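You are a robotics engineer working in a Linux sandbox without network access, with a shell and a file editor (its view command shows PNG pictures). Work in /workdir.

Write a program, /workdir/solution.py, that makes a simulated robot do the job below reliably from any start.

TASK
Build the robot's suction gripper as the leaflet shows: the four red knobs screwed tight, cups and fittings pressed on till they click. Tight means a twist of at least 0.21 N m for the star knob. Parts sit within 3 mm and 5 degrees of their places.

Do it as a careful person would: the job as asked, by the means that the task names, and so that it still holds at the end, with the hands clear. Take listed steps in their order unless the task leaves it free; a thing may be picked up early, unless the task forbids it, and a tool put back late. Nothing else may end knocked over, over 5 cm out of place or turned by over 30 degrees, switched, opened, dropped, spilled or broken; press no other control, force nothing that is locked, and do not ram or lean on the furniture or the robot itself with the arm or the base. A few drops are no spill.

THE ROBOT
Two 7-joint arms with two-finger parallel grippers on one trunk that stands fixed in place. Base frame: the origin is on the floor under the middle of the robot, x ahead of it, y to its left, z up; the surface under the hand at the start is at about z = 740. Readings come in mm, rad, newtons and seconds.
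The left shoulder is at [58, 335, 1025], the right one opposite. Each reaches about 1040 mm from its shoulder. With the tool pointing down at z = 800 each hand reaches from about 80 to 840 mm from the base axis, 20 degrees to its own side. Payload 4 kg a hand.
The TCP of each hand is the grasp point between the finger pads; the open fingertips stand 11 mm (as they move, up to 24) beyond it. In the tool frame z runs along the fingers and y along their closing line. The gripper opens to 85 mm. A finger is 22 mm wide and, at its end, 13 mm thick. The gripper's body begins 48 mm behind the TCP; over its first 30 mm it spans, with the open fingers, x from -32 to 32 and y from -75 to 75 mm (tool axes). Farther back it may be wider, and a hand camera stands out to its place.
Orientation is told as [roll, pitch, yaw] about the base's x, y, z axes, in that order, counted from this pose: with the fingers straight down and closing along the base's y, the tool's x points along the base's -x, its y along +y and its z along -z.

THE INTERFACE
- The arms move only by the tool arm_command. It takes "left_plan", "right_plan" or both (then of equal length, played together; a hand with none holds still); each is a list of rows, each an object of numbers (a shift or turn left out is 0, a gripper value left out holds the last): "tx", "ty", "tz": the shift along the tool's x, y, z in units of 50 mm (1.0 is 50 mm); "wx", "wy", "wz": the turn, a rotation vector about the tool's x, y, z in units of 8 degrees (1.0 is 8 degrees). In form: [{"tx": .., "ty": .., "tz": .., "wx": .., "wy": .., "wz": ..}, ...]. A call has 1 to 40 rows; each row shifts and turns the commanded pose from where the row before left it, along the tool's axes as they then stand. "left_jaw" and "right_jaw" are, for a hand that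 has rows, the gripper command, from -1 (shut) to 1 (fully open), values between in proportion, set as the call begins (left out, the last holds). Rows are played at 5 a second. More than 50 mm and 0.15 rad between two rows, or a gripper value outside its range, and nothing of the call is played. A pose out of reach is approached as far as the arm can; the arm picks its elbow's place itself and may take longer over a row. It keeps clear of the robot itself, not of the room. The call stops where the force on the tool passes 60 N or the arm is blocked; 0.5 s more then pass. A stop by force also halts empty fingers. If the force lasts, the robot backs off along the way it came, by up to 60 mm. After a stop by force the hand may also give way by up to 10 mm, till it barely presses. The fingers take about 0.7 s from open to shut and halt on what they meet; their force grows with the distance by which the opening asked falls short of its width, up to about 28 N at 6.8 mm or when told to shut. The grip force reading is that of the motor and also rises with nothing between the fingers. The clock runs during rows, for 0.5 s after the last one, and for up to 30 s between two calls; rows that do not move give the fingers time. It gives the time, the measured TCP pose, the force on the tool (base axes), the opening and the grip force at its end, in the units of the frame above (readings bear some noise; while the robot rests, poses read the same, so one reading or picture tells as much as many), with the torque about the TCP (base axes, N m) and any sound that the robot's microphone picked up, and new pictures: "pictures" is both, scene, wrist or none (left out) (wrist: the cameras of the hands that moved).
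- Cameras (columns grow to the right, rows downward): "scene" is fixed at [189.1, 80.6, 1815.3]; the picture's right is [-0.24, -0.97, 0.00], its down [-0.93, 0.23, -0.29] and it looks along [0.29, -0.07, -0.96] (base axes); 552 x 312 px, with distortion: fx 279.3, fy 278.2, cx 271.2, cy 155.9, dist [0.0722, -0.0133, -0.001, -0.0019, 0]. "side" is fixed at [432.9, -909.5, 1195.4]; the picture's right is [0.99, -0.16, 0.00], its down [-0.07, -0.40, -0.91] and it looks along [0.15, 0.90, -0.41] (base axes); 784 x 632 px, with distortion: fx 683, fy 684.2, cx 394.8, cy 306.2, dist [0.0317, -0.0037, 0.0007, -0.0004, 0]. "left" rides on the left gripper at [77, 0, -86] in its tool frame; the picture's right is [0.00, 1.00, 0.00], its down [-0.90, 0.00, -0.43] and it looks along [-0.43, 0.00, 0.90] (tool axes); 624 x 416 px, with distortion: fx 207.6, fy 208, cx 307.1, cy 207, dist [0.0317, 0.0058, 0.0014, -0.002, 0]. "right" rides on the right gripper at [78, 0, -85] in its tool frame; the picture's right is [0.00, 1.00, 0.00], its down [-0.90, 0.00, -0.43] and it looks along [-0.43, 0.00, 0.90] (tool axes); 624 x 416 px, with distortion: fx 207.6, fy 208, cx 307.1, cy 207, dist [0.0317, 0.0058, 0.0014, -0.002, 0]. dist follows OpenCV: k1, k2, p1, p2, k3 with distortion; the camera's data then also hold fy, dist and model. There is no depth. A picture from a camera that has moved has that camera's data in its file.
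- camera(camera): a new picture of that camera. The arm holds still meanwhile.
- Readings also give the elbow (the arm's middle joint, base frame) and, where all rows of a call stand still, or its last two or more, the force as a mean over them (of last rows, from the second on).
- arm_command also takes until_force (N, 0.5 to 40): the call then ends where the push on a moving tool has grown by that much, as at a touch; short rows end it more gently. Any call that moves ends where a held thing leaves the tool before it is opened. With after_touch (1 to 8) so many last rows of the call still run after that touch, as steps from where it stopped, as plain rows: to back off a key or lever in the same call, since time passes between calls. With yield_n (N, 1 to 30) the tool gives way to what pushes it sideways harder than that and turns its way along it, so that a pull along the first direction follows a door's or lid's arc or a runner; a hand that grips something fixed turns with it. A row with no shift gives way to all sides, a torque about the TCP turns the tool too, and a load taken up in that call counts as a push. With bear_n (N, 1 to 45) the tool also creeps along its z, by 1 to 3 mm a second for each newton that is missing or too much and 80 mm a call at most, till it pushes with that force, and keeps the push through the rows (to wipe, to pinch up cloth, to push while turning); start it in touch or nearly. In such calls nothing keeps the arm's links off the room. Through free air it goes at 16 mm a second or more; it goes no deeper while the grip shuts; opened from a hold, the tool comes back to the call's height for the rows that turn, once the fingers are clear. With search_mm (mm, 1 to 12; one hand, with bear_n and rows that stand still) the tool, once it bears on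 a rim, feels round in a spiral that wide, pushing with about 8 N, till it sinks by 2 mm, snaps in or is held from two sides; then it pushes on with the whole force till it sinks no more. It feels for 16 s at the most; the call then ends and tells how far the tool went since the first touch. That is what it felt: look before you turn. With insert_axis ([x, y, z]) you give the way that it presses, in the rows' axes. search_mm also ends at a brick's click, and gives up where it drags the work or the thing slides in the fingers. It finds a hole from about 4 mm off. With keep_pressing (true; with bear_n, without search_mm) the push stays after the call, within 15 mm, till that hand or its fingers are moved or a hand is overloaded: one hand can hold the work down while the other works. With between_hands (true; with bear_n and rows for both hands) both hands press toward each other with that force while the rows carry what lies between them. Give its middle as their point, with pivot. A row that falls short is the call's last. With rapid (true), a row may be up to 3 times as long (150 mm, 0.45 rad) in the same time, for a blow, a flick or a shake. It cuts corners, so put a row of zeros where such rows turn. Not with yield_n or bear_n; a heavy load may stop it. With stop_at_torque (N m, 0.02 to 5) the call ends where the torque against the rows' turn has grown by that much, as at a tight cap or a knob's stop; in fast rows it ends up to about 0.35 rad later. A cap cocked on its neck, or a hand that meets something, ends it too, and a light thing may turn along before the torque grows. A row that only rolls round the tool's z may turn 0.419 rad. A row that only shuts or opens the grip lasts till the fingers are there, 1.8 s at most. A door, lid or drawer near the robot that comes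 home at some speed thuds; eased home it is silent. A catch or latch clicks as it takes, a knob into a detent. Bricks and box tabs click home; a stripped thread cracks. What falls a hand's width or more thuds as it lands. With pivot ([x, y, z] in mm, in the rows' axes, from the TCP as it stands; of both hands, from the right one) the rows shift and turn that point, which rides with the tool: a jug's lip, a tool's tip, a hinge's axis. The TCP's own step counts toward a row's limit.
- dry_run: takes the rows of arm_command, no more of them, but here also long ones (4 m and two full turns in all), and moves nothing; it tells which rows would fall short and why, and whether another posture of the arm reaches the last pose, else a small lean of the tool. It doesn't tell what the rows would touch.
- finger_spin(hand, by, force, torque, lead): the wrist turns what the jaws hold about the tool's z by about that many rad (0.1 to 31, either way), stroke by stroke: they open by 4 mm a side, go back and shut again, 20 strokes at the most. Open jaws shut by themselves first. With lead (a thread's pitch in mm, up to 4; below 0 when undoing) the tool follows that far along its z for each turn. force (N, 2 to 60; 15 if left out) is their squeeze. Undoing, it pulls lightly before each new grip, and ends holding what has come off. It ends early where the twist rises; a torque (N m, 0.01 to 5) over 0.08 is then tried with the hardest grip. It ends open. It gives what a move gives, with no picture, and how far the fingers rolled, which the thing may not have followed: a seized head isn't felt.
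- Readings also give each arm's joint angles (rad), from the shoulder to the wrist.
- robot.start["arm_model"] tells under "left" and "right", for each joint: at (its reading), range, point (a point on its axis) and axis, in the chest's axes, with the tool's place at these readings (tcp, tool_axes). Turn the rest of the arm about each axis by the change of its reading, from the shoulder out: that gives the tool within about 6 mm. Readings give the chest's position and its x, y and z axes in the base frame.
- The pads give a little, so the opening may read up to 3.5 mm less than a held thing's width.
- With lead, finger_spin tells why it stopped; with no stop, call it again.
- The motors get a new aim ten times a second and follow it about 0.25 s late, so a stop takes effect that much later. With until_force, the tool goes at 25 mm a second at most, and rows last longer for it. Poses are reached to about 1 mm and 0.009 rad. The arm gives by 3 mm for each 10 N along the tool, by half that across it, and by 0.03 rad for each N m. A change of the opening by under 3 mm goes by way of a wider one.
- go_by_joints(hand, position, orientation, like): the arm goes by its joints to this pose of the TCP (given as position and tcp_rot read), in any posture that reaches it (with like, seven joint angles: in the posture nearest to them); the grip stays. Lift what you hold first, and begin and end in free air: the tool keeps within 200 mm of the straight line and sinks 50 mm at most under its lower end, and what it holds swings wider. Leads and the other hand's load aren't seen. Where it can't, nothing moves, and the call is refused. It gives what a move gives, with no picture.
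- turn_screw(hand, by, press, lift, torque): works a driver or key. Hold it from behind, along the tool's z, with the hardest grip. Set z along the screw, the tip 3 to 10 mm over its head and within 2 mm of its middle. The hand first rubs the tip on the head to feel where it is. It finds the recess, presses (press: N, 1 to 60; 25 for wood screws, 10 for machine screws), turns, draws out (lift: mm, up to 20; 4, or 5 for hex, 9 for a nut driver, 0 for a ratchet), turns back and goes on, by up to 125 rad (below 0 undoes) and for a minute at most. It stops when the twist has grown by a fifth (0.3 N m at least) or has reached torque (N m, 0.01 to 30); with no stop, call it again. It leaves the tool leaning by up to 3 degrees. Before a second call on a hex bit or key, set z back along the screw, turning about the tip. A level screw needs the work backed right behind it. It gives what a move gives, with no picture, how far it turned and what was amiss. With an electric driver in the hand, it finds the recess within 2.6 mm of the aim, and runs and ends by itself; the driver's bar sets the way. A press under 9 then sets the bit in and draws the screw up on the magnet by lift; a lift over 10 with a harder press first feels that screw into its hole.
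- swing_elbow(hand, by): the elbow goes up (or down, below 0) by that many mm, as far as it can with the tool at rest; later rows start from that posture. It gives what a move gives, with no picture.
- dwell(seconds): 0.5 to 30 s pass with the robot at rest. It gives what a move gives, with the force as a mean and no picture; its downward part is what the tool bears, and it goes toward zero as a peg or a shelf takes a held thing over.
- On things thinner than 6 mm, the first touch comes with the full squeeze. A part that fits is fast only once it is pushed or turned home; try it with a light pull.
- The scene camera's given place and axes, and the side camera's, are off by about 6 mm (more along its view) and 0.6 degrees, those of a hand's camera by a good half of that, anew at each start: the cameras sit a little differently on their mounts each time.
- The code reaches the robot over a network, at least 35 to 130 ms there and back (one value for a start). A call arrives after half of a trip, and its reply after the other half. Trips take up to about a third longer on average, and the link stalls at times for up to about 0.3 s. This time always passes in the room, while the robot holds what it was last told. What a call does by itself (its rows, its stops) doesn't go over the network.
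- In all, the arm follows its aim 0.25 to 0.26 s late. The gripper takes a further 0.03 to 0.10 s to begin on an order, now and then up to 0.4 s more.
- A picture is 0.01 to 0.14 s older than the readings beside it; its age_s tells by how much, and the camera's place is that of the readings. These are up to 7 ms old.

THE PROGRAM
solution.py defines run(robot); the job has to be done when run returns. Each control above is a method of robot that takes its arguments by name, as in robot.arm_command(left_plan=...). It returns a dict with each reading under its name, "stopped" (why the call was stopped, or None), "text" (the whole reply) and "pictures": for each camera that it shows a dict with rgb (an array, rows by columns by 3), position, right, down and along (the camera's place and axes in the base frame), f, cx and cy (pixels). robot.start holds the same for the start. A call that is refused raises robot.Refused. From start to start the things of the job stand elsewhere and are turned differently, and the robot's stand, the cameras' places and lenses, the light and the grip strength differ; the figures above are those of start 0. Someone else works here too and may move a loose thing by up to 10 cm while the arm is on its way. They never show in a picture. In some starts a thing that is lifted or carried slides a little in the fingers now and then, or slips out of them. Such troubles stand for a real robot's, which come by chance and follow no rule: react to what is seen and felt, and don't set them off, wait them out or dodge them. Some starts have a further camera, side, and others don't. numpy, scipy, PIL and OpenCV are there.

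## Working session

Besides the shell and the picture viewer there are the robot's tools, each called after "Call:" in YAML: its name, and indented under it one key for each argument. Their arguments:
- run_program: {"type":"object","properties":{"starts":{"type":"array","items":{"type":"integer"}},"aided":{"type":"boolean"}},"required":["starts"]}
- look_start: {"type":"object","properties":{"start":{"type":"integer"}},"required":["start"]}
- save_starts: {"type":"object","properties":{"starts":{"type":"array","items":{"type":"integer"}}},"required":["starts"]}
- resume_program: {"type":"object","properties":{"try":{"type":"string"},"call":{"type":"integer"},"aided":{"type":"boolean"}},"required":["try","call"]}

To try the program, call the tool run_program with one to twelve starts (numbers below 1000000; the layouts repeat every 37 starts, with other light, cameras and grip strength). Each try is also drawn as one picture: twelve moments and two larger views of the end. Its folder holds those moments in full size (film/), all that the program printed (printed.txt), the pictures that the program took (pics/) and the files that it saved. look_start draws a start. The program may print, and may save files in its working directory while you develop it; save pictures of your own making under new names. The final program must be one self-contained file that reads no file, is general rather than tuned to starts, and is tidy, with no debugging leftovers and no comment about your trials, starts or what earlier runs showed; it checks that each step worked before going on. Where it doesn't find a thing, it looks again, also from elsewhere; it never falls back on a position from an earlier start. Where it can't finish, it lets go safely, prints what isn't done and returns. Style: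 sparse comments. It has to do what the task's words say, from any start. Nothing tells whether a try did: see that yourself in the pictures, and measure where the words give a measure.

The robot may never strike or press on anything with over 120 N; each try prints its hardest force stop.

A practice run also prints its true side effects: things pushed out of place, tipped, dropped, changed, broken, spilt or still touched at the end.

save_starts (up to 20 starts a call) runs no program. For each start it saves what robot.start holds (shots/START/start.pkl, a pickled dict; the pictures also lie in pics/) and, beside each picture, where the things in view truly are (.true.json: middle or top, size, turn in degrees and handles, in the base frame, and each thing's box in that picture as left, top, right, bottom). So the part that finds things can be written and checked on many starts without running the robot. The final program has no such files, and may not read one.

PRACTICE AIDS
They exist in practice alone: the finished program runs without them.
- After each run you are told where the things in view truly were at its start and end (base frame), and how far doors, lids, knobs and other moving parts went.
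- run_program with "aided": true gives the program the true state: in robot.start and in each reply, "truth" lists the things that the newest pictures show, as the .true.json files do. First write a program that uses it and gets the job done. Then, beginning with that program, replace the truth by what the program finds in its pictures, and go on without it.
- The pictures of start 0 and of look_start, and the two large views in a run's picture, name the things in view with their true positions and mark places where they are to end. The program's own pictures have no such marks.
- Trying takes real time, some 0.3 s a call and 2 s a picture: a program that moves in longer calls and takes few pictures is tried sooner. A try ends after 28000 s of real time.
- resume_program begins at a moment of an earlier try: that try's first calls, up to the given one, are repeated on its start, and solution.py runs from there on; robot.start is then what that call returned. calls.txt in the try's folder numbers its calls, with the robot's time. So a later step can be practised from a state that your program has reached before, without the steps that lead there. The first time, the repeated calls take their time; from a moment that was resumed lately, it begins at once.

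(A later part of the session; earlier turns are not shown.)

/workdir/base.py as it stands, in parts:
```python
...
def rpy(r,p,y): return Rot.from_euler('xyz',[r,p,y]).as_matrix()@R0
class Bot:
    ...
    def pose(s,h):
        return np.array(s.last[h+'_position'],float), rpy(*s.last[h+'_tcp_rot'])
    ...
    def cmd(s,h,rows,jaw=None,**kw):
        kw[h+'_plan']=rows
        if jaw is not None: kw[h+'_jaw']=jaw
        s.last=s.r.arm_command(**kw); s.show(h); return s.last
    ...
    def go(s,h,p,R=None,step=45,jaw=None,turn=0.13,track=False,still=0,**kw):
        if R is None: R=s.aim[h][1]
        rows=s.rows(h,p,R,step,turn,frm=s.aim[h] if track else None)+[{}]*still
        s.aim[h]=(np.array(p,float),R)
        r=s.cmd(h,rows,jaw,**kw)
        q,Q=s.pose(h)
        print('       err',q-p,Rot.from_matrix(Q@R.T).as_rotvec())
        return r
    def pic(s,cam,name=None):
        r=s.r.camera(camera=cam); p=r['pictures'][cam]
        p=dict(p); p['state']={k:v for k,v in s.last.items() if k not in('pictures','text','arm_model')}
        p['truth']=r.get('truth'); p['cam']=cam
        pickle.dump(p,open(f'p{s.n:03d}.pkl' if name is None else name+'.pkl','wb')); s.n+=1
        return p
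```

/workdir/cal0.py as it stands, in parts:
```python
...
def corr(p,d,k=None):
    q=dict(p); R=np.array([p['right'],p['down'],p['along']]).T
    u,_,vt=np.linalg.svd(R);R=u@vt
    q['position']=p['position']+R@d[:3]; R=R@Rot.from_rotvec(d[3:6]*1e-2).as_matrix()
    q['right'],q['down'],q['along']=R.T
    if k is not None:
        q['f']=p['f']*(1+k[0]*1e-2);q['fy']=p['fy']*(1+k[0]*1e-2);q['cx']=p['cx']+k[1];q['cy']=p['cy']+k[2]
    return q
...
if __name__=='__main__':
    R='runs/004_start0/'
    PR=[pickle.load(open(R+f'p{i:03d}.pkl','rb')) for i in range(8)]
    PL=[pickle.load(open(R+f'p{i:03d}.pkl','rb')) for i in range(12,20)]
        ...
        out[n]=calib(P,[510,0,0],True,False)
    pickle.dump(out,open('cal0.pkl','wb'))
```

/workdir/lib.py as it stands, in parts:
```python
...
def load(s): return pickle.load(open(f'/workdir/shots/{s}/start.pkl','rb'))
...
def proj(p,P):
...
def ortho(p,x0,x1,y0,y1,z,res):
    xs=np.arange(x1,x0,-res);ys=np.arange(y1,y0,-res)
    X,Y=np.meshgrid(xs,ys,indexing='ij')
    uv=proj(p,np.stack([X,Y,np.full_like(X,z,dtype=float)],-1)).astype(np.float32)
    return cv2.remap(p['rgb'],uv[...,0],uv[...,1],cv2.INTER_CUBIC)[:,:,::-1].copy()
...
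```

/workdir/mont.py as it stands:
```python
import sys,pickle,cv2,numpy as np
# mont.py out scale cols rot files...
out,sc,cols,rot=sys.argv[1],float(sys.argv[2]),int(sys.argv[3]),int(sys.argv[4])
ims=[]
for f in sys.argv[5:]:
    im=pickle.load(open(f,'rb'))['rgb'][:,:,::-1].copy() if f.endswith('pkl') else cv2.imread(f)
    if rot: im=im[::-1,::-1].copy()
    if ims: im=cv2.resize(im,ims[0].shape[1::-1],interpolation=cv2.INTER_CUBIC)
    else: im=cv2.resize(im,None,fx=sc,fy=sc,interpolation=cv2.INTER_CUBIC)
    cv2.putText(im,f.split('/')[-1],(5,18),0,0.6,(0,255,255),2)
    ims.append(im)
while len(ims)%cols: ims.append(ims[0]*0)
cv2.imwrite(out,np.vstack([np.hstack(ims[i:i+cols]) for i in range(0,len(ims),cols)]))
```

View /workdir/v/a.png

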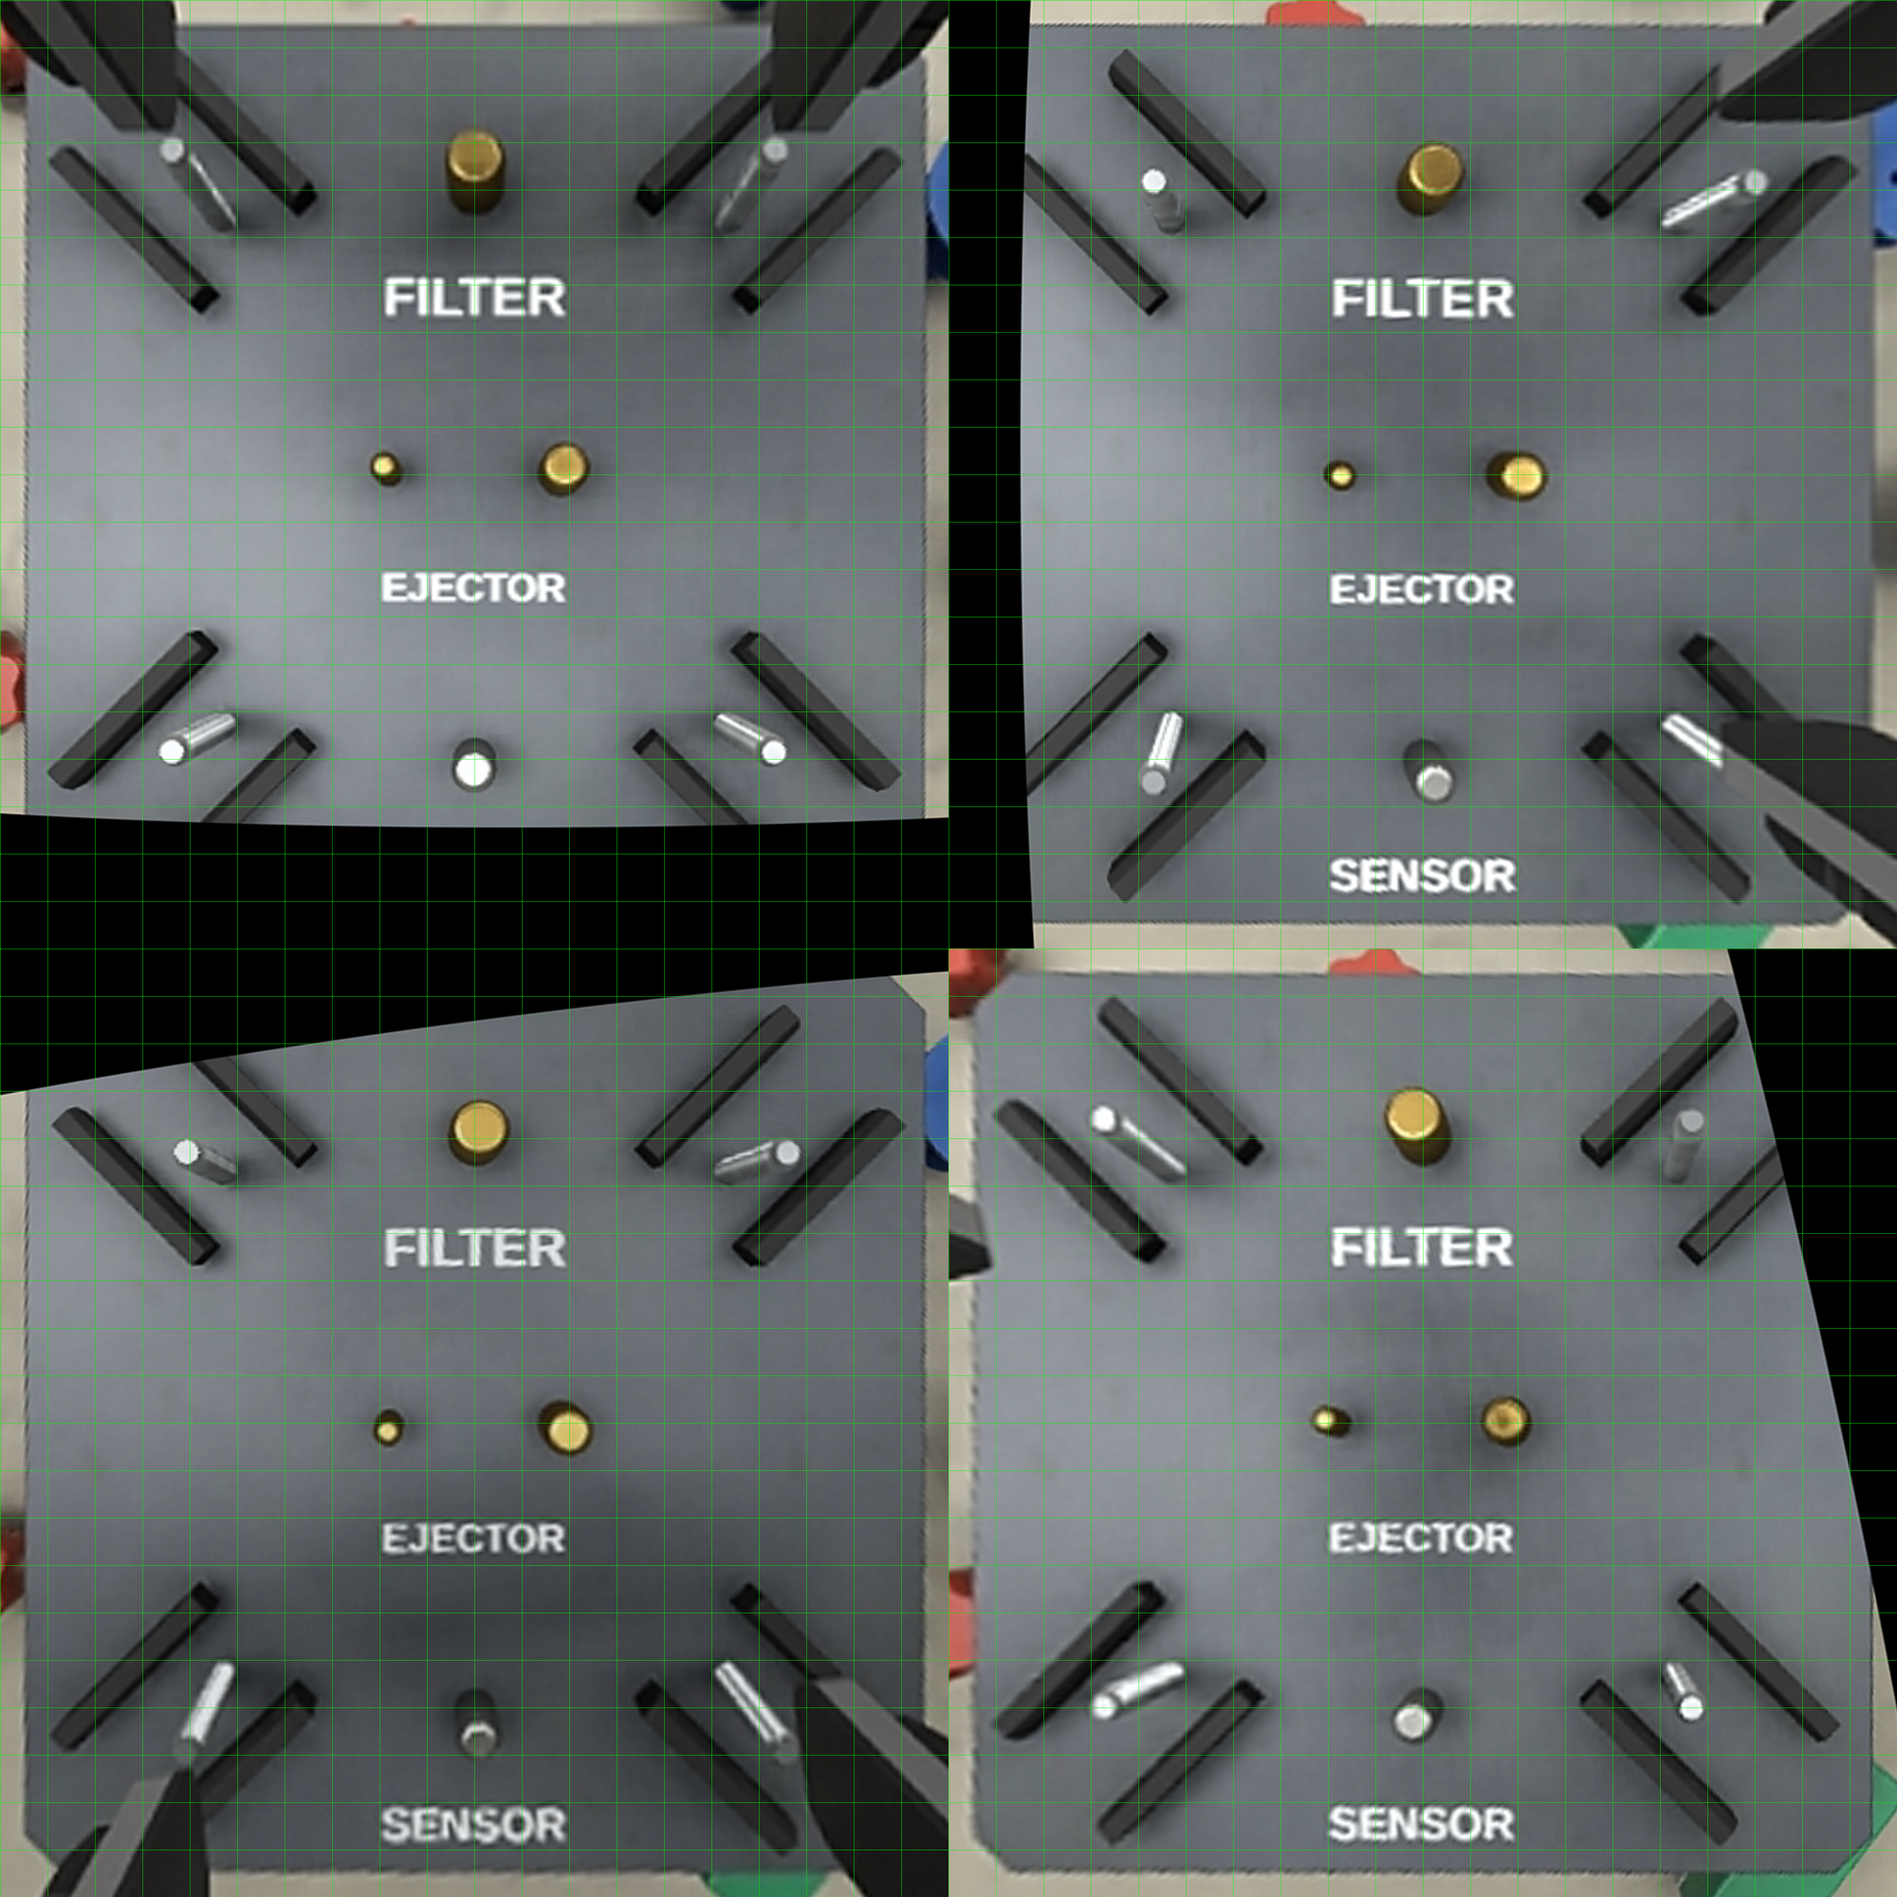

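```bash
cd /workdir; cat > m2.py <<'EOF'
from cal0 import *
R='runs/004_start0/'
out=pickle.load(open('cal0.pkl','rb'))
V=[(corr(pickle.load(open(R+f'p{i:03d}.pkl','rb')),out['right'][3:]),out['right'][:3]) for i in range(8)]
V+=[(corr(pickle.load(open(R+f'p{i:03d}.pkl','rb')),out['left'][3:]),out['left'][:3]) for i in range(12,20)]
def patch(p,h,c,z,half=8,res=.1):
    s=np.arange(-half,half+1e-6,res);A,B=np.meshgrid(-s,-s,indexing='ij');A=A+c[0];B=B+c[1];a=h[2]*1e-2
    X=h[0]+A*np.cos(a)-B*np.sin(a);Y=h[1]+A*np.sin(a)+B*np.cos(a)
    uv=proj(p,np.stack([X,Y,X*0+z],-1)).astype(np.float32)
    return cv2.remap(p['rgb'],uv[...,0],uv[...,1],cv2.INTER_CUBIC)[:,:,::-1].astype(float)
rows=[]
for c,zs in [((53.03,53.03),range(822,833)),((-53.03,53.03),range(822,833)),((-53.03,-53.03),range(822,833)),((60,0),range(805,816)),((-60,0),range(805,816)),((0,18),range(805,816)),((0,-18),range(805,816))]:
    r=[]
    for z in zs:
        im=np.median([patch(p,h,c,z) for p,h in V],0).astype(np.uint8)
        im[80,::4]=(0,255,0);im[::4,80]=(0,255,0)
        for k in range(0,161,10): im[-5:,k]=255
        cv2.putText(im,str(z),(2,14),0,.5,(0,255,255),1);r.append(im)
    rows.append(np.hstack(r))
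cv2.imwrite('v/a.png',np.vstack(rows))
EOF
python3 m2.py
cat base.py > solution.py; cat >> solution.py <<'EOF'
def run(robot):
    b=Bot(robot)
    T=True
    b.go('left',[400,450,1000],rpy(0,0,0),track=T)
    def tour(h,c,sg):
        for y,z,dx in [(0,850,77),(0,810,0),(sg*1.57,810,0),(sg*3.0,810,0)]:
            b.go(h,[c[0]+dx,c[1],z+20],rpy(0,0,y),track=T,still=2); b.pic(h)
        b.go(h,[c[0],c[1],930],rpy(0,0,0),track=T)
    def side(h,c,y,d=170):
        R=rpy(0,-0.75,y); cam=np.array([c[0]-d*np.cos(y)*.9,c[1]-d*np.sin(y)*.9,800])
        p=cam-R@np.array([77,0,-86.])
        b.go(h,p+[0,0,80],R,track=T); b.go(h,p,R,track=T,still=2); b.pic(h);b.go(h,p+[0,0,80],R,track=T)
    b.go('right',[510,-376,930],rpy(0,0,0),track=T)
    for c in [(510,-376),(440,-269),(451,-454),(718,-283)]:
        b.go('right',[c[0],c[1],930],rpy(0,0,0),track=T)
        tour('right',c,-1)
    b.go('right',[405,-87,930],rpy(0,0,0),track=T)
    for y,z,dx in [(0,870,50),(0,870,0),(-1.57,870,0),(-3.0,870,0)]:
        b.go('right',[405+dx,-87,z],rpy(0,0,y),track=T,still=2); b.pic('right')
    b.go('right',[400,-400,1000],rpy(0,0,0),track=T)
    for c in [(561,422),(451,294)]:
        b.go('left',[c[0],c[1],930],rpy(0,0,0),track=T)
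        tour('left',c,1)
EOF
```

```text
(no output)
```

View /workdir/v/a.png

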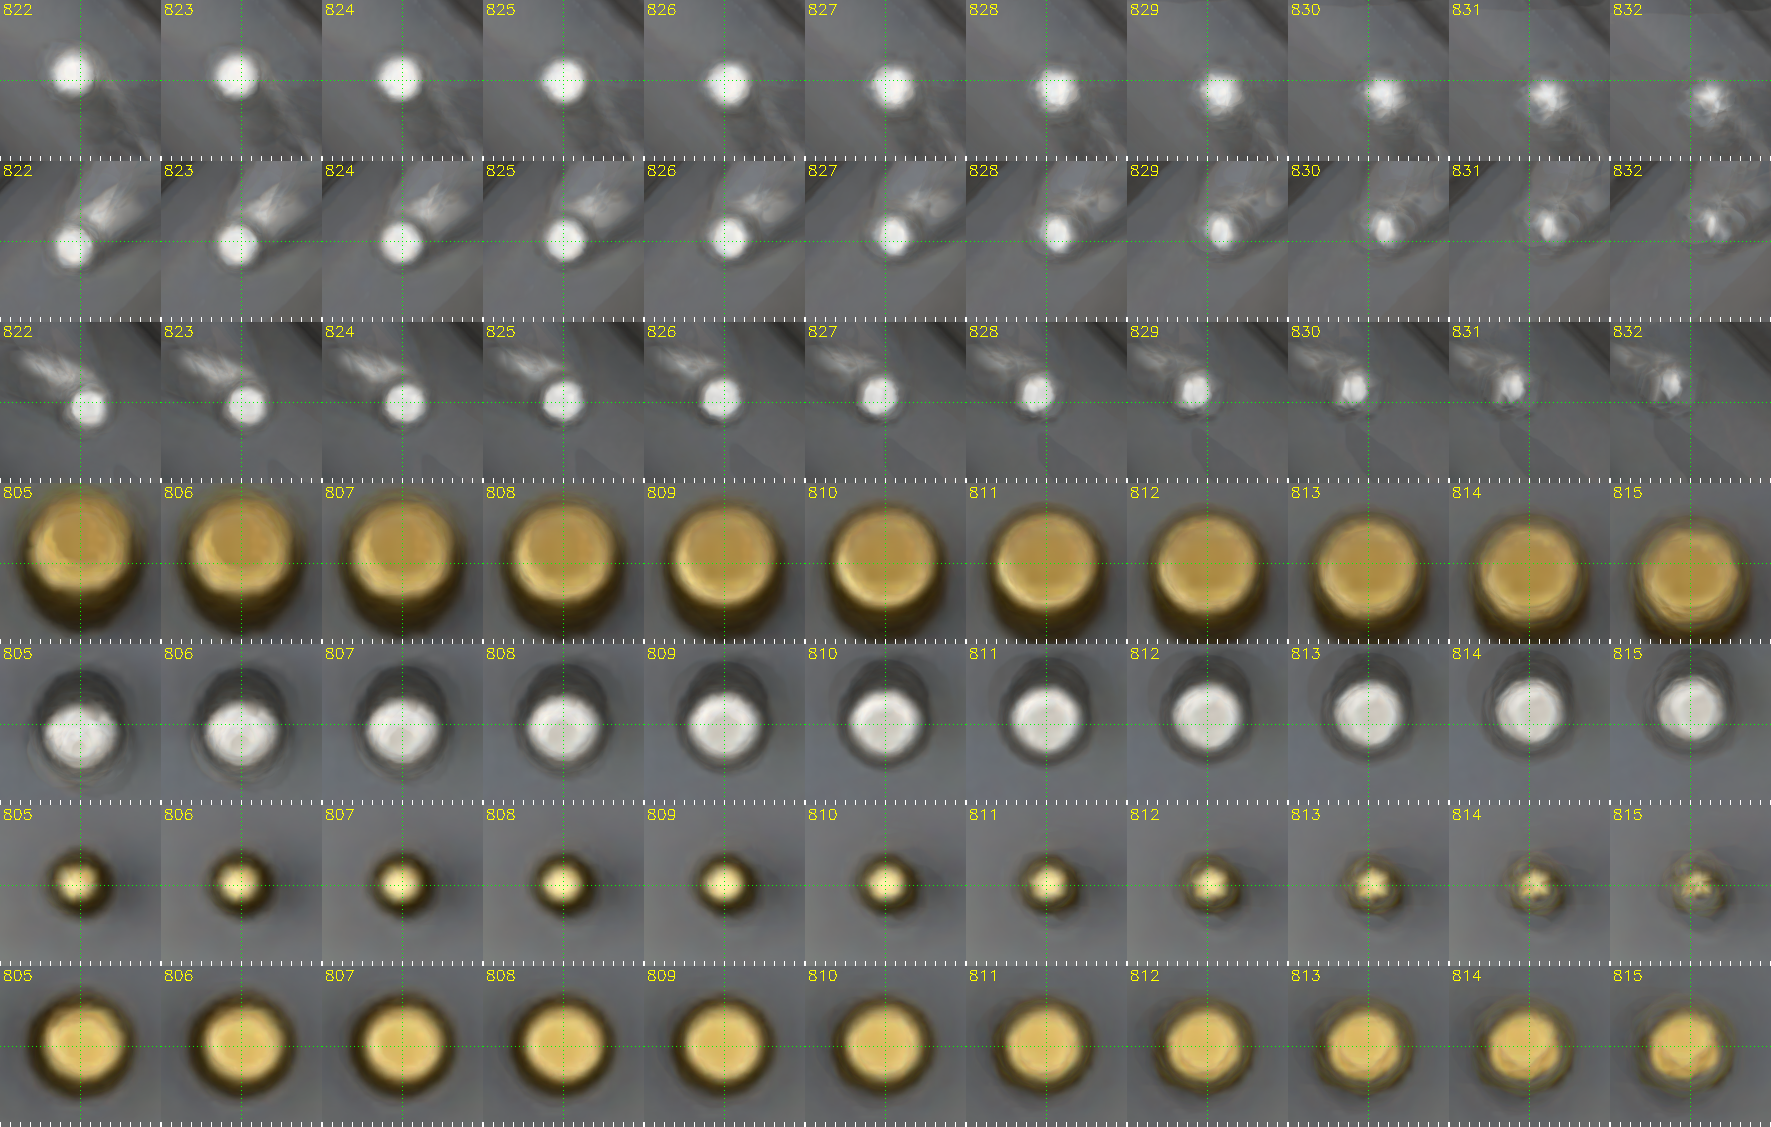

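Call:
run_program:
  starts: [0]
  aided: true

```text
start 0: the program ran to its end; ended at 127 s after 72 calls; force stops 0; side effects: none; picture: runs/005_start0/film.png
truly, at the start (base frame, mm): gripper boom middle [399.0, 351.0, 755.0], turned 82.0 degrees; gripper boom middle [451.0, 294.0, 755.0], turned -91.0 degrees; gripper boom middle [552.0, 300.0, 755.0], turned -139.0 degrees; gripper boom middle [669.0, 246.0, 755.0], turned -48.0 degrees; star knob middle [459.0, 135.0, 750.0], turned -123.0 degrees; bellows cup middle [510.0, -376.0, 755.0], turned 62.0 degrees; star knob middle [623.0, 20.0, 750.0], turned -128.0 degrees; bellows cup middle [490.0, -166.0, 755.0], turned -5.0 degrees; star knob middle [561.0, 422.0, 750.0], turned -8.0 degrees; bellows cup middle [664.0, -78.0, 755.0], turned -81.0 degrees; star knob middle [639.0, 138.0, 750.0], turned 114.0 degrees; bellows cup middle [586.0, -134.0, 755.0], turned 2.0 degrees; vacuum filter middle [718.0, -283.0, 761.0], turned -155.0 degrees; vacuum ejector middle [405.0, -87.0, 760.0], turned -37.0 degrees; exhaust silencer middle [451.0, -454.0, 759.0], turned 62.0 degrees; panel sensor middle [440.0, -269.0, 763.0], turned -15.0 degrees
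truly, at the end (base frame, mm): gripper boom middle [399.0, 351.0, 755.0], turned 82.0 degrees; gripper boom middle [451.0, 294.0, 755.0], turned -91.0 degrees; gripper boom middle [552.0, 300.0, 755.0], turned -139.0 degrees; gripper boom middle [669.0, 246.0, 755.0], turned -48.0 degrees; star knob middle [459.0, 135.0, 750.0], turned -123.0 degrees; bellows cup middle [510.0, -376.0, 755.0], turned 62.0 degrees; star knob middle [623.0, 20.0, 750.0], turned -128.0 degrees; bellows cup middle [490.0, -166.0, 755.0], turned -5.0 degrees; star knob middle [561.0, 422.0, 750.0], turned -8.0 degrees; bellows cup middle [664.0, -78.0, 755.0], turned -81.0 degrees; star knob middle [639.0, 138.0, 750.0], turned 114.0 degrees; bellows cup middle [586.0, -134.0, 755.0], turned 2.0 degrees; vacuum filter middle [718.0, -283.0, 761.0], turned -155.0 degrees; vacuum ejector middle [405.0, -87.0, 760.0], turned -37.0 degrees; exhaust silencer middle [451.0, -454.0, 759.0], turned 62.0 degrees; panel sensor middle [440.0, -269.0, 763.0], turned -15.0 degrees
[-0.9, 0.0, -0.4] T [0.0, -0.01, -0.01] w 85.3 g 0.0 stop None
       err [-18.6   0.3  19.5] [ 0.002 -0.005 -0.006]
right t 86.1 p [385.6, -85.0, 888.4] r [0.0, 0.002, -3.004] F [0.0, 0.6, -1.0] T [0.03, -0.01, -0.01] w 85.3 g 0.1 stop None
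       err [-19.4   2.   18.4] [ 0.    -0.002 -0.004]
right t 92.5 p [378.9, -397.8, 1017.5] r [-0.002, -0.007, -0.004] F [0.2, 0.1, 0.0] T [-0.01, -0.01, -0.01] w 85.3 g 0.0 stop None
       err [-21.1   2.2  17.5] [-0.002 -0.007 -0.004]
left t 93.8 p [557.8, 422.0, 927.6] r [0.0, 0.005, 0.0] F [0.1, 0.0, 0.1] T [0.03, 0.05, 0.0] w 85.2 g 0.1 stop None
       err [-3.2  0.  -2.4] [0.    0.005 0.   ]
left t 95.5 p [637.2, 423.4, 870.0] r [0.0, 0.0, 0.0] F [0.6, -1.0, 0.9] T [0.01, 0.0, 0.01] w 85.2 g 0.0 stop None
       err [-0.8  1.4  0. ] [0. 0. 0.]
left t 96.9 p [559.3, 420.2, 831.3] r [0.0, 0.0, 0.0] F [0.4, 0.4, 0.7] T [0.0, 0.01, 0.02] w 85.2 g 0.0 stop None
       err [-1.7 -1.8  1.3] [0. 0. 0.]
left t 100.6 p [562.0, 421.8, 829.8] r [0.004, 0.0, 1.568] F [0.5, 0.3, 0.6] T [-0.02, 0.0, 0.0] w 85.2 g 0.1 stop None
       err [ 1.  -0.2 -0.2] [ 0.     0.004 -0.002]
left t 103.8 p [561.6, 422.2, 829.9] r [0.002, 0.0, 3.0] F [0.2, -0.2, -0.1] T [0.01, 0.0, -0.02] w 85.2 g 0.0 stop None
       err [ 0.6  0.2 -0.1] [-0.002  0.     0.   ]
left t 109.4 p [560.7, 421.1, 931.0] r [-0.004, 0.0, 0.002] F [0.8, 0.2, 0.3] T [0.01, -0.01, -0.01] w 85.2 g 0.1 stop None
       err [-0.3 -0.9  1. ] [-0.004 -0.     0.002]
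left t 110.9 p [446.5, 292.9, 927.9] r [-0.002, -0.002, 0.002] F [0.5, -0.3, 0.0] T [0.03, -0.01, 0.01] w 85.2 g 0.1 stop None
       err [-4.5 -1.1 -2.1] [-0.002 -0.002  0.002]
left t 112.5 p [526.6, 294.2, 870.8] r [-0.004, 0.0, 0.002] F [0.1, 0.0, 0.4] T [-0.02, -0.01, 0.04] w 85.2 g 0.0 stop None
       err [-1.4  0.2  0.8] [-0.004 -0.     0.002]
left t 114.0 p [454.3, 295.2, 832.4] r [-0.004, -0.002, 0.002] F [-0.7, 0.2, 0.1] T [0.06, 0.0, -0.04] w 85.2 g 0.1 stop None
       err [3.3 1.2 2.4] [-0.004 -0.002  0.002]
left t 117.7 p [452.2, 293.9, 831.0] r [0.003, 0.002, 1.567] F [0.7, -0.7, -0.2] T [0.01, 0.01, -0.03] w 85.2 g 0.2 stop None
       err [ 1.2 -0.1  1. ] [-0.002  0.003 -0.003]
left t 121.0 p [452.2, 294.7, 830.7] r [0.0, 0.0, 3.0] F [-0.2, 0.5, -0.7] T [-0.02, 0.0, 0.0] w 85.2 g 0.2 stop None
       err [1.2 0.7 0.7] [0. 0. 0.]
left t 126.5 p [451.2, 294.0, 930.4] r [0.0, -0.002, 0.0] F [-0.7, -0.7, -0.4] T [0.0, 0.01, 0.0] w 85.2 g 0.1 stop None
       err [0.2 0.  0.4] [ 0.    -0.002  0.   ]
```

```bash
cd /workdir; R=runs/005_start0; grep -n -B2 -A2 '|' $R/printed.txt | cut -c1-260; python3 - <<'EOF'
from cal0 import *
R='runs/005_start0/'
out=pickle.load(open('cal0.pkl','rb'))
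C=[(510,-376,770),(440,-269,787),(451,-454,778),(718,-283,782),(405,-87,772),(561,422,760),(451,294,756)]
rows=[]
for k,c in enumerate(C):
    r=[]
    for j in range(4):
        p=pickle.load(open(R+f'p{k*4+j:03d}.pkl','rb'));p=corr(p,out[p['cam']][3:])
        w=65 if k==6 else 40 if k==4 else 32.5
        im=ortho(p,c[0]-w,c[0]+w,c[1]-w,c[1]+w,c[2],2*w/260)[:260,:260]
        im[130,::4]=(0,255,0);im[::4,130]=(0,255,0)
        r.append(im)
    rows.append(np.vstack(r))
cv2.imwrite('v/a.png',np.hstack(rows))
EOF
```

```text
42-       err [-2.5  2.1  0.7] [-0.002  0.002 -0.002]
43-right t 58.7 p [773.9, -281.2, 887.4] r [0.0, -0.004, -0.001] F [-0.1, 0.2, -0.6] T [0.06, -0.01, 0.02] w 85.3 g 0.0 stop None
44:    | right hand out of reach, approached as far as the arm can: row 3 (row 3: joint 4, 7 at its end (1 is at the shoulder); short by 28.0 mm and 0.0 rad)
45-       err [-21.1   1.8  17.4] [-0.    -0.004 -0.001]
46-right t 61.1 p [697.5, -280.6, 847.9] r [0.002, -0.004, -0.001] F [0.5, 0.2, 0.6] T [-0.01, -0.02, -0.02] w 85.3 g 0.1 stop None
```

View /workdir/v/a.png

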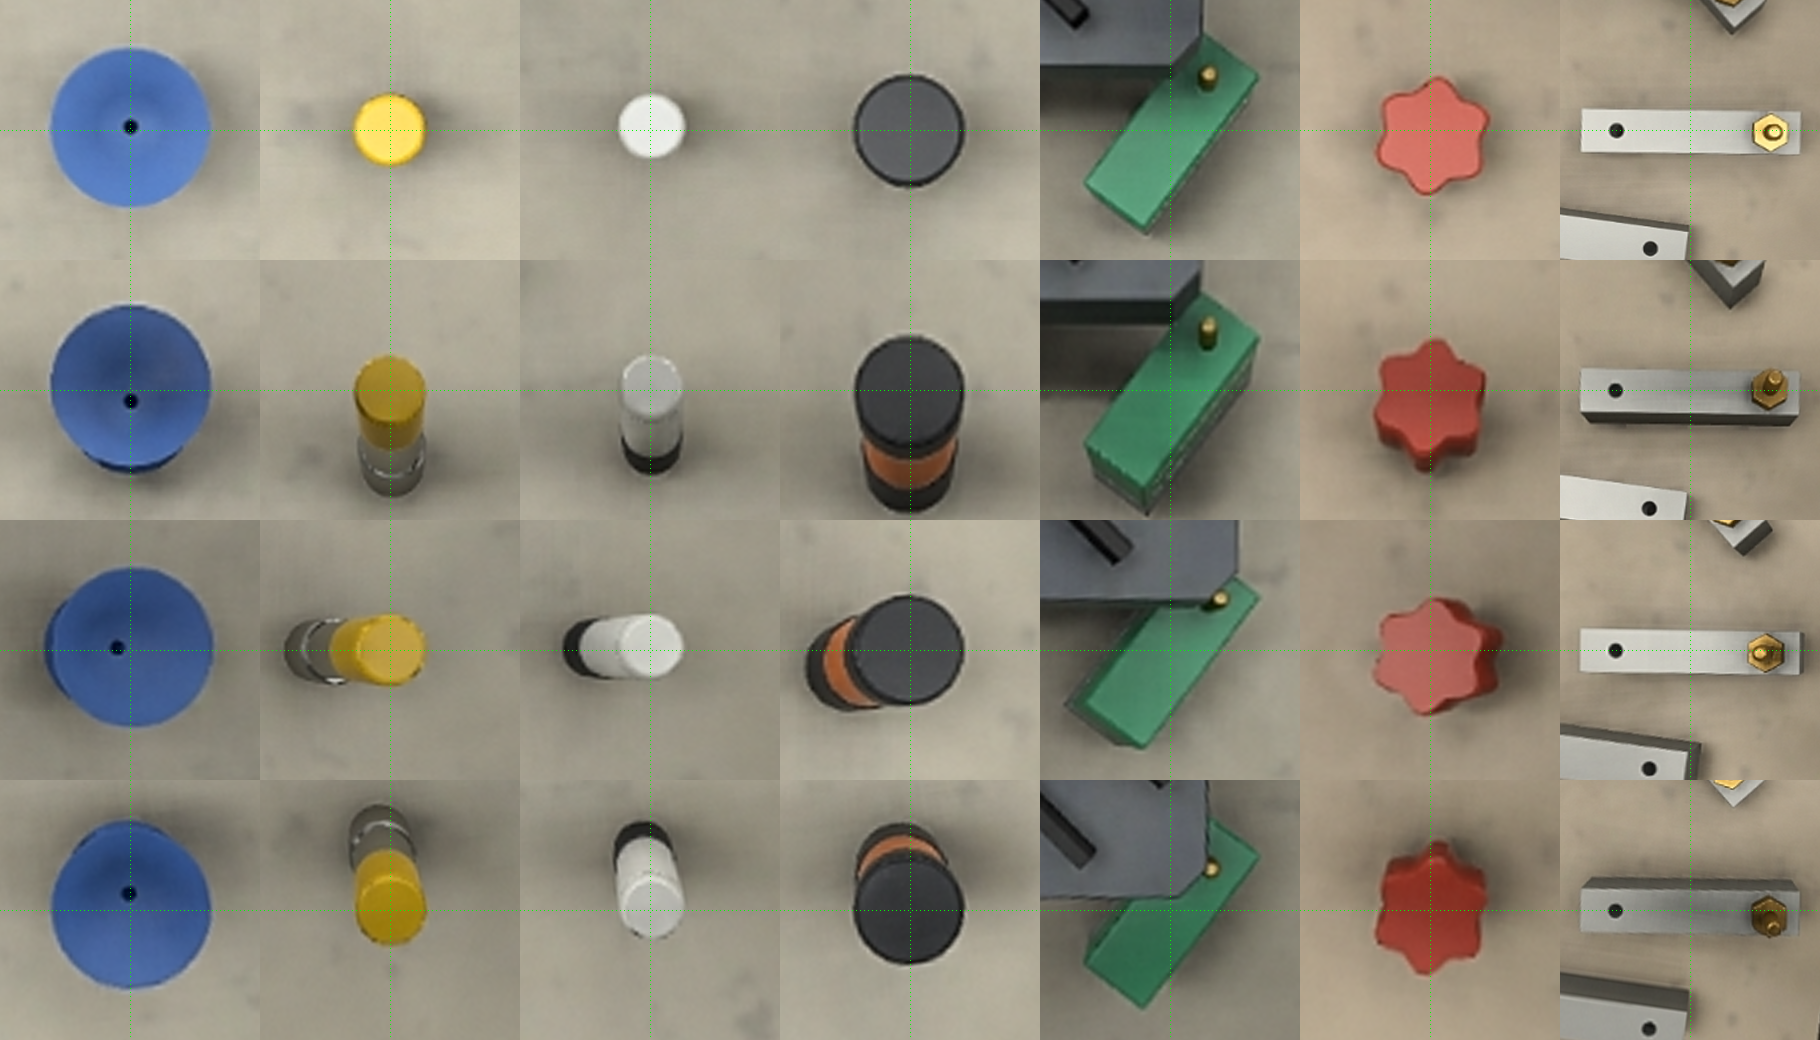

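```bash
cd /workdir; cat >> base.py <<'EOF'
    def mv(s,h,p,yaw=None,**kw):
        R=None if yaw is None else rpy(0,0,np.radians(yaw))
        r=s.go(h,p,R,track=True,**kw)
        if r['stopped'] or 'out of reach' in r['text']: s.aim[h]=(s.pose(h)[0],s.aim[h][1])
        return r
    def settle(s,h,p,tol=.4):
        for k in range(5):
            e=np.array(p)-s.pose(h)[0]
            if np.linalg.norm(e[:2])<tol: break
            s.mv(h,s.aim[h][0]+e*[.8,.8,0],still=1)
    def jaw(s,h,w): return s.cmd(h,[{}],jaw=w/42.5-1 if w>0 else -1)
    def tr(s,name):
        for t in s.r.camera(camera='side')['truth']:
            if name in t['name']: print('   ',t['name'],t['centre'],t['yaw'],t['tilt'],t['foot_top_z'])
def u(a): return np.array([np.cos(np.radians(a)),np.sin(np.radians(a)),0])
EOF
cat base.py > solution.py; cat >> solution.py <<'EOF'
def run(robot):
    b=Bot(robot); h='left'; H=np.array([509.,0,0]); Z=np.array([0,0,1.])
    b.mv('right',[400,-400,1000],0)
    c=np.array([450.7,293.7,0]); g=c-20*u(-91)
    b.mv(h,g+820*Z,89,jaw=0); b.settle(h,g); b.pic(h)
    b.mv(h,g+771*Z,step=15,still=1); b.jaw(h,0); b.pic(h)
    b.mv(h,g+880*Z); b.pic(h); b.tr('boom')
    t=H+(75+17)*u(135)
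    b.mv(h,t+880*Z,-45); b.mv(h,t+860*Z,still=1); b.settle(h,t); b.pic(h); b.pic('side'); b.tr('boom')
    b.mv(h,b.aim[h][0]-32*Z,step=3,until_force=5); b.pic(h); b.pic('side'); b.tr('boom')
    b.cmd(h,[{}]*3)
EOF
```

```text
(no output)
```

Call:
run_program:
  starts: [0]
  aided: true

```text
start 0: the program ran to its end; ended at 27 s after 27 calls; force stops 0; side effects: grip arm1 is still touched; picture: runs/006_start0/film.png
truly, at the start (base frame, mm): gripper boom middle [399.0, 351.0, 755.0], turned 82.0 degrees; gripper boom middle [451.0, 294.0, 755.0], turned -91.0 degrees; gripper boom middle [552.0, 300.0, 755.0], turned -139.0 degrees; gripper boom middle [669.0, 246.0, 755.0], turned -48.0 degrees; star knob middle [459.0, 135.0, 750.0], turned -123.0 degrees; bellows cup middle [510.0, -376.0, 755.0], turned 62.0 degrees; star knob middle [623.0, 20.0, 750.0], turned -128.0 degrees; bellows cup middle [490.0, -166.0, 755.0], turned -5.0 degrees; star knob middle [561.0, 422.0, 750.0], turned -8.0 degrees; bellows cup middle [664.0, -78.0, 755.0], turned -81.0 degrees; star knob middle [639.0, 138.0, 750.0], turned 114.0 degrees; bellows cup middle [586.0, -134.0, 755.0], turned 2.0 degrees; vacuum filter middle [718.0, -283.0, 761.0], turned -155.0 degrees; vacuum ejector middle [405.0, -87.0, 760.0], turned -37.0 degrees; exhaust silencer middle [451.0, -454.0, 759.0], turned 62.0 degrees; panel sensor middle [440.0, -269.0, 763.0], turned -15.0 degrees
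truly, at the end (base frame, mm): gripper boom middle [399.0, 351.0, 755.0], turned 82.0 degrees; gripper boom middle [431.0, 79.0, 816.0], turned 135.0 degrees; gripper boom middle [552.0, 300.0, 755.0], turned -139.0 degrees; gripper boom middle [669.0, 246.0, 755.0], turned -48.0 degrees; star knob middle [459.0, 135.0, 750.0], turned -123.0 degrees; bellows cup middle [510.0, -376.0, 755.0], turned 62.0 degrees; star knob middle [623.0, 20.0, 750.0], turned -128.0 degrees; bellows cup middle [490.0, -166.0, 755.0], turned -5.0 degrees; star knob middle [561.0, 422.0, 750.0], turned -8.0 degrees; bellows cup middle [664.0, -78.0, 755.0], turned -81.0 degrees; star knob middle [639.0, 138.0, 750.0], turned 114.0 degrees; bellows cup middle [586.0, -134.0, 755.0], turned 2.0 degrees; vacuum filter middle [718.0, -283.0, 761.0], turned -155.0 degrees; vacuum ejector middle [405.0, -87.0, 760.0], turned -37.0 degrees; exhaust silencer middle [451.0, -454.0, 759.0], turned 62.0 degrees; panel sensor middle [440.0, -269.0, 763.0], turned -15.0 degrees
0.5, 0.4, -0.8] T [-0.02, 0.02, -0.01] w 22.0 g 27.2 stop None
left t 14.2 p [450.2, 313.1, 878.7] r [-0.002, -0.004, 1.551] F [0.5, 0.4, -1.5] T [0.02, 0.04, 0.0] w 22.0 g 27.7 stop None
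       err [-0.849 -0.597 -1.3  ] [ 0.004 -0.002 -0.002]
    gripper boom [399.0, 351.0, 755.0] 82.0 0 [740.0, 771.0]
    gripper boom [450.0, 294.0, 863.0] -91.0 0 [847.0, 878.0]
    gripper boom [552.0, 300.0, 755.0] -139.0 0 [740.0, 771.0]
    gripper boom [669.0, 246.0, 755.0] -48.0 0 [740.0, 771.0]
left t 18.6 p [444.1, 65.8, 879.8] r [0.0, 0.0, -0.784] F [-0.5, 0.7, -1.2] T [-0.02, -0.07, 0.0] w 22.0 g 27.4 stop None
       err [ 0.154  0.746 -0.2  ] [0.    0.    0.001]
left t 19.6 p [442.5, 65.4, 860.8] r [0.0, -0.002, -0.782] F [0.1, 0.5, -1.7] T [0.01, -0.01, 0.01] w 22.0 g 27.8 stop None
       err [-1.446  0.346  0.8  ] [-0.001 -0.001  0.003]
left t 20.6 p [444.6, 64.9, 860.3] r [0.0, -0.002, -0.78] F [0.5, 0.0, -0.6] T [-0.01, -0.04, -0.01] w 22.0 g 27.5 stop None
       err [-0.503  0.123  0.3  ] [-0.001 -0.001  0.005]
left t 21.6 p [444.6, 64.9, 859.8] r [0.0, -0.002, -0.78] F [0.2, -0.7, -0.8] T [0.01, -0.04, 0.0] w 22.0 g 27.8 stop None
       err [ 0.02  0.   -0.2 ] [-0.001 -0.001  0.005]
left t 22.6 p [443.8, 65.2, 859.8] r [0.0, -0.002, -0.78] F [0.9, -0.2, -0.5] T [-0.03, -0.02, -0.01] w 22.0 g 27.9 stop None
       err [-0.257  0.177 -0.2  ] [-0.001 -0.001  0.005]
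    gripper boom [399.0, 351.0, 755.0] 82.0 0 [740.0, 771.0]
    gripper boom [430.0, 78.0, 844.0] 135.0 0 [828.0, 860.0]
    gripper boom [552.0, 300.0, 755.0] -139.0 0 [740.0, 771.0]
    gripper boom [669.0, 246.0, 755.0] -48.0 0 [740.0, 771.0]
left t 25.9 p [444.7, 65.5, 831.1] r [0.0, 0.0, -0.782] F [-0.1, 0.7, 0.8] T [0.03, 0.02, -0.03] w 22.0 g 28.0 stop stopped in row 11 (left hand): the force on the tool changed by as much as was asked; the commanded pose now lies on the row's line, as far along as the tool got
    | stopped in row 11 (left hand): the force on the tool changed by as much as was asked; the commanded pose now lies on the row's line, as far along as the tool got
       err [0.643 0.477 3.1  ] [0.    0.    0.003]
    gripper boom [399.0, 351.0, 755.0] 82.0 0 [740.0, 771.0]
    gripper boom [431.0, 79.0, 816.0] 135.0 0 [800.0, 831.0]
    gripper boom [552.0, 300.0, 755.0] -139.0 0 [740.0, 771.0]
    gripper boom [669.0, 246.0, 755.0] -48.0 0 [740.0, 771.0]
left t 27.4 p [444.7, 65.5, 831.1] r [0.0, 0.0, -0.782] F [0.7, 0.5, 0.1] T [0.0, 0.0, 0.02] w 22.0 g 28.2 stop None
```

```bash
cd /workdir; R=$(ls -d runs/* | tail -1); echo $R; cut -c1-250 $R/printed.txt;  python3 mont.py v/a.png 1 3 0 $R/p*.pkl
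```

```text
runs/006_start0
right t 2.2 p [402.7, -401.9, 999.6] r [0.004, 0.0, 0.0] F [-0.6, -0.4, -0.8] T [0.02, -0.04, -0.05] w 85.3 g 0.2 stop None
       err [ 2.7 -1.9 -0.4] [0.004 0.    0.   ]
left t 5.2 p [449.1, 313.8, 819.8] r [0.0, -0.002, 1.555] F [0.9, 0.1, 0.6] T [0.02, 0.01, 0.04] w 43.6 g 0.0 stop None
       err [-1.949  0.103 -0.2  ] [ 0.002 -0.     0.002]
left t 6.2 p [451.9, 313.1, 820.0] r [-0.002, -0.003, 1.553] F [0.7, 0.2, -0.3] T [-0.01, -0.03, 0.02] w 43.6 g 0.0 stop None
       err [-0.708 -0.515  0.   ] [ 0.003 -0.002 -0.   ]
left t 7.2 p [451.9, 313.2, 820.1] r [-0.002, -0.003, 1.553] F [0.7, 0.0, -0.7] T [0.03, 0.01, 0.01] w 43.6 g 0.0 stop None
       err [-0.028 -0.892  0.1  ] [ 0.003 -0.002 -0.   ]
left t 8.2 p [450.9, 314.7, 818.8] r [-0.002, -0.003, 1.553] F [-0.1, 0.6, 1.6] T [-0.01, -0.03, -0.01] w 43.6 g 0.1 stop None
       err [-0.347  0.21  -1.2  ] [ 0.003 -0.002 -0.   ]
left t 9.2 p [451.8, 313.4, 819.1] r [-0.002, -0.003, 1.553] F [-1.1, 0.5, 0.3] T [-0.02, 0.02, 0.01] w 43.6 g 0.1 stop None
       err [ 0.434 -0.287 -0.9  ] [ 0.003 -0.002 -0.   ]
left t 10.2 p [450.8, 313.5, 818.5] r [-0.002, -0.003, 1.553] F [0.8, -0.2, 0.0] T [0.03, 0.01, 0.02] w 43.6 g 0.0 stop None
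       err [ 0.035 -0.425 -1.5  ] [ 0.003 -0.002 -0.   ]
left t 11.8 p [452.1, 313.0, 771.2] r [-0.002, -0.003, 1.553] F [-0.1, -0.6, 0.2] T [0.01, 0.04, -0.02] w 43.6 g 0.0 stop None
       err [ 1.051 -0.697  0.2  ] [ 0.003 -0.002 -0.   ]
left t 13.0 p [451.9, 313.0, 771.1] r [-0.002, -0.003, 1.553] F [-0.5, 0.4, -0.8] T [-0.02, 0.02, -0.01] w 22.0 g 27.2 stop None
left t 14.2 p [450.2, 313.1, 878.7] r [-0.002, -0.004, 1.551] F [0.5, 0.4, -1.5] T [0.02, 0.04, 0.0] w 22.0 g 27.7 stop None
       err [-0.849 -0.597 -1.3  ] [ 0.004 -0.002 -0.002]
    gripper boom [399.0, 351.0, 755.0] 82.0 0 [740.0, 771.0]
    gripper boom [450.0, 294.0, 863.0] -91.0 0 [847.0, 878.0]
    gripper boom [552.0, 300.0, 755.0] -139.0 0 [740.0, 771.0]
    gripper boom [669.0, 246.0, 755.0] -48.0 0 [740.0, 771.0]
left t 18.6 p [444.1, 65.8, 879.8] r [0.0, 0.0, -0.784] F [-0.5, 0.7, -1.2] T [-0.02, -0.07, 0.0] w 22.0 g 27.4 stop None
       err [ 0.154  0.746 -0.2  ] [0.    0.    0.001]
left t 19.6 p [442.5, 65.4, 860.8] r [0.0, -0.002, -0.782] F [0.1, 0.5, -1.7] T [0.01, -0.01, 0.01] w 22.0 g 27.8 stop None
       err [-1.446  0.346  0.8  ] [-0.001 -0.001  0.003]
left t 20.6 p [444.6, 64.9, 860.3] r [0.0, -0.002, -0.78] F [0.5, 0.0, -0.6] T [-0.01, -0.04, -0.01] w 22.0 g 27.5 stop None
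       err [-0.503  0.123  0.3  ] [-0.001 -0.001  0.005]
left t 21.6 p [444.6, 64.9, 859.8] r [0.0, -0.002, -0.78] F [0.2, -0.7, -0.8] T [0.01, -0.04, 0.0] w 22.0 g 27.8 stop None
       err [ 0.02  0.   -0.2 ] [-0.001 -0.001  0.005]
left t 22.6 p [443.8, 65.2, 859.8] r [0.0, -0.002, -0.78] F [0.9, -0.2, -0.5] T [-0.03, -0.02, -0.01] w 22.0 g 27.9 stop None
       err [-0.257  0.177 -0.2  ] [-0.001 -0.001  0.005]
    gripper boom [399.0, 351.0, 755.0] 82.0 0 [740.0, 771.0]
    gripper boom [430.0, 78.0, 844.0] 135.0 0 [828.0, 860.0]
    gripper boom [552.0, 300.0, 755.0] -139.0 0 [740.0, 771.0]
    gripper boom [669.0, 246.0, 755.0] -48.0 0 [740.0, 771.0]
left t 25.9 p [444.7, 65.5, 831.1] r [0.0, 0.0, -0.782] F [-0.1, 0.7, 0.8] T [0.03, 0.02, -0.03] w 22.0 g 28.0 stop stopped in row 11 (left hand): the force on the tool changed by as much as was asked; the commanded pose now lies on the row's line, a
    | stopped in row 11 (left hand): the force on the tool changed by as much as was asked; the commanded pose now lies on the row's line, as far along as the tool got
       err [0.643 0.477 3.1  ] [0.    0.    0.003]
    gripper boom [399.0, 351.0, 755.0] 82.0 0 [740.0, 771.0]
    gripper boom [431.0, 79.0, 816.0] 135.0 0 [800.0, 831.0]
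    gripper boom [552.0, 300.0, 755.0] -139.0 0 [740.0, 771.0]
    gripper boom [669.0, 246.0, 755.0] -48.0 0 [740.0, 771.0]
left t 27.4 p [444.7, 65.5, 831.1] r [0.0, 0.0, -0.782] F [0.7, 0.5, 0.1] T [0.0, 0.0, 0.02] w 22.0 g 28.2 stop None
```

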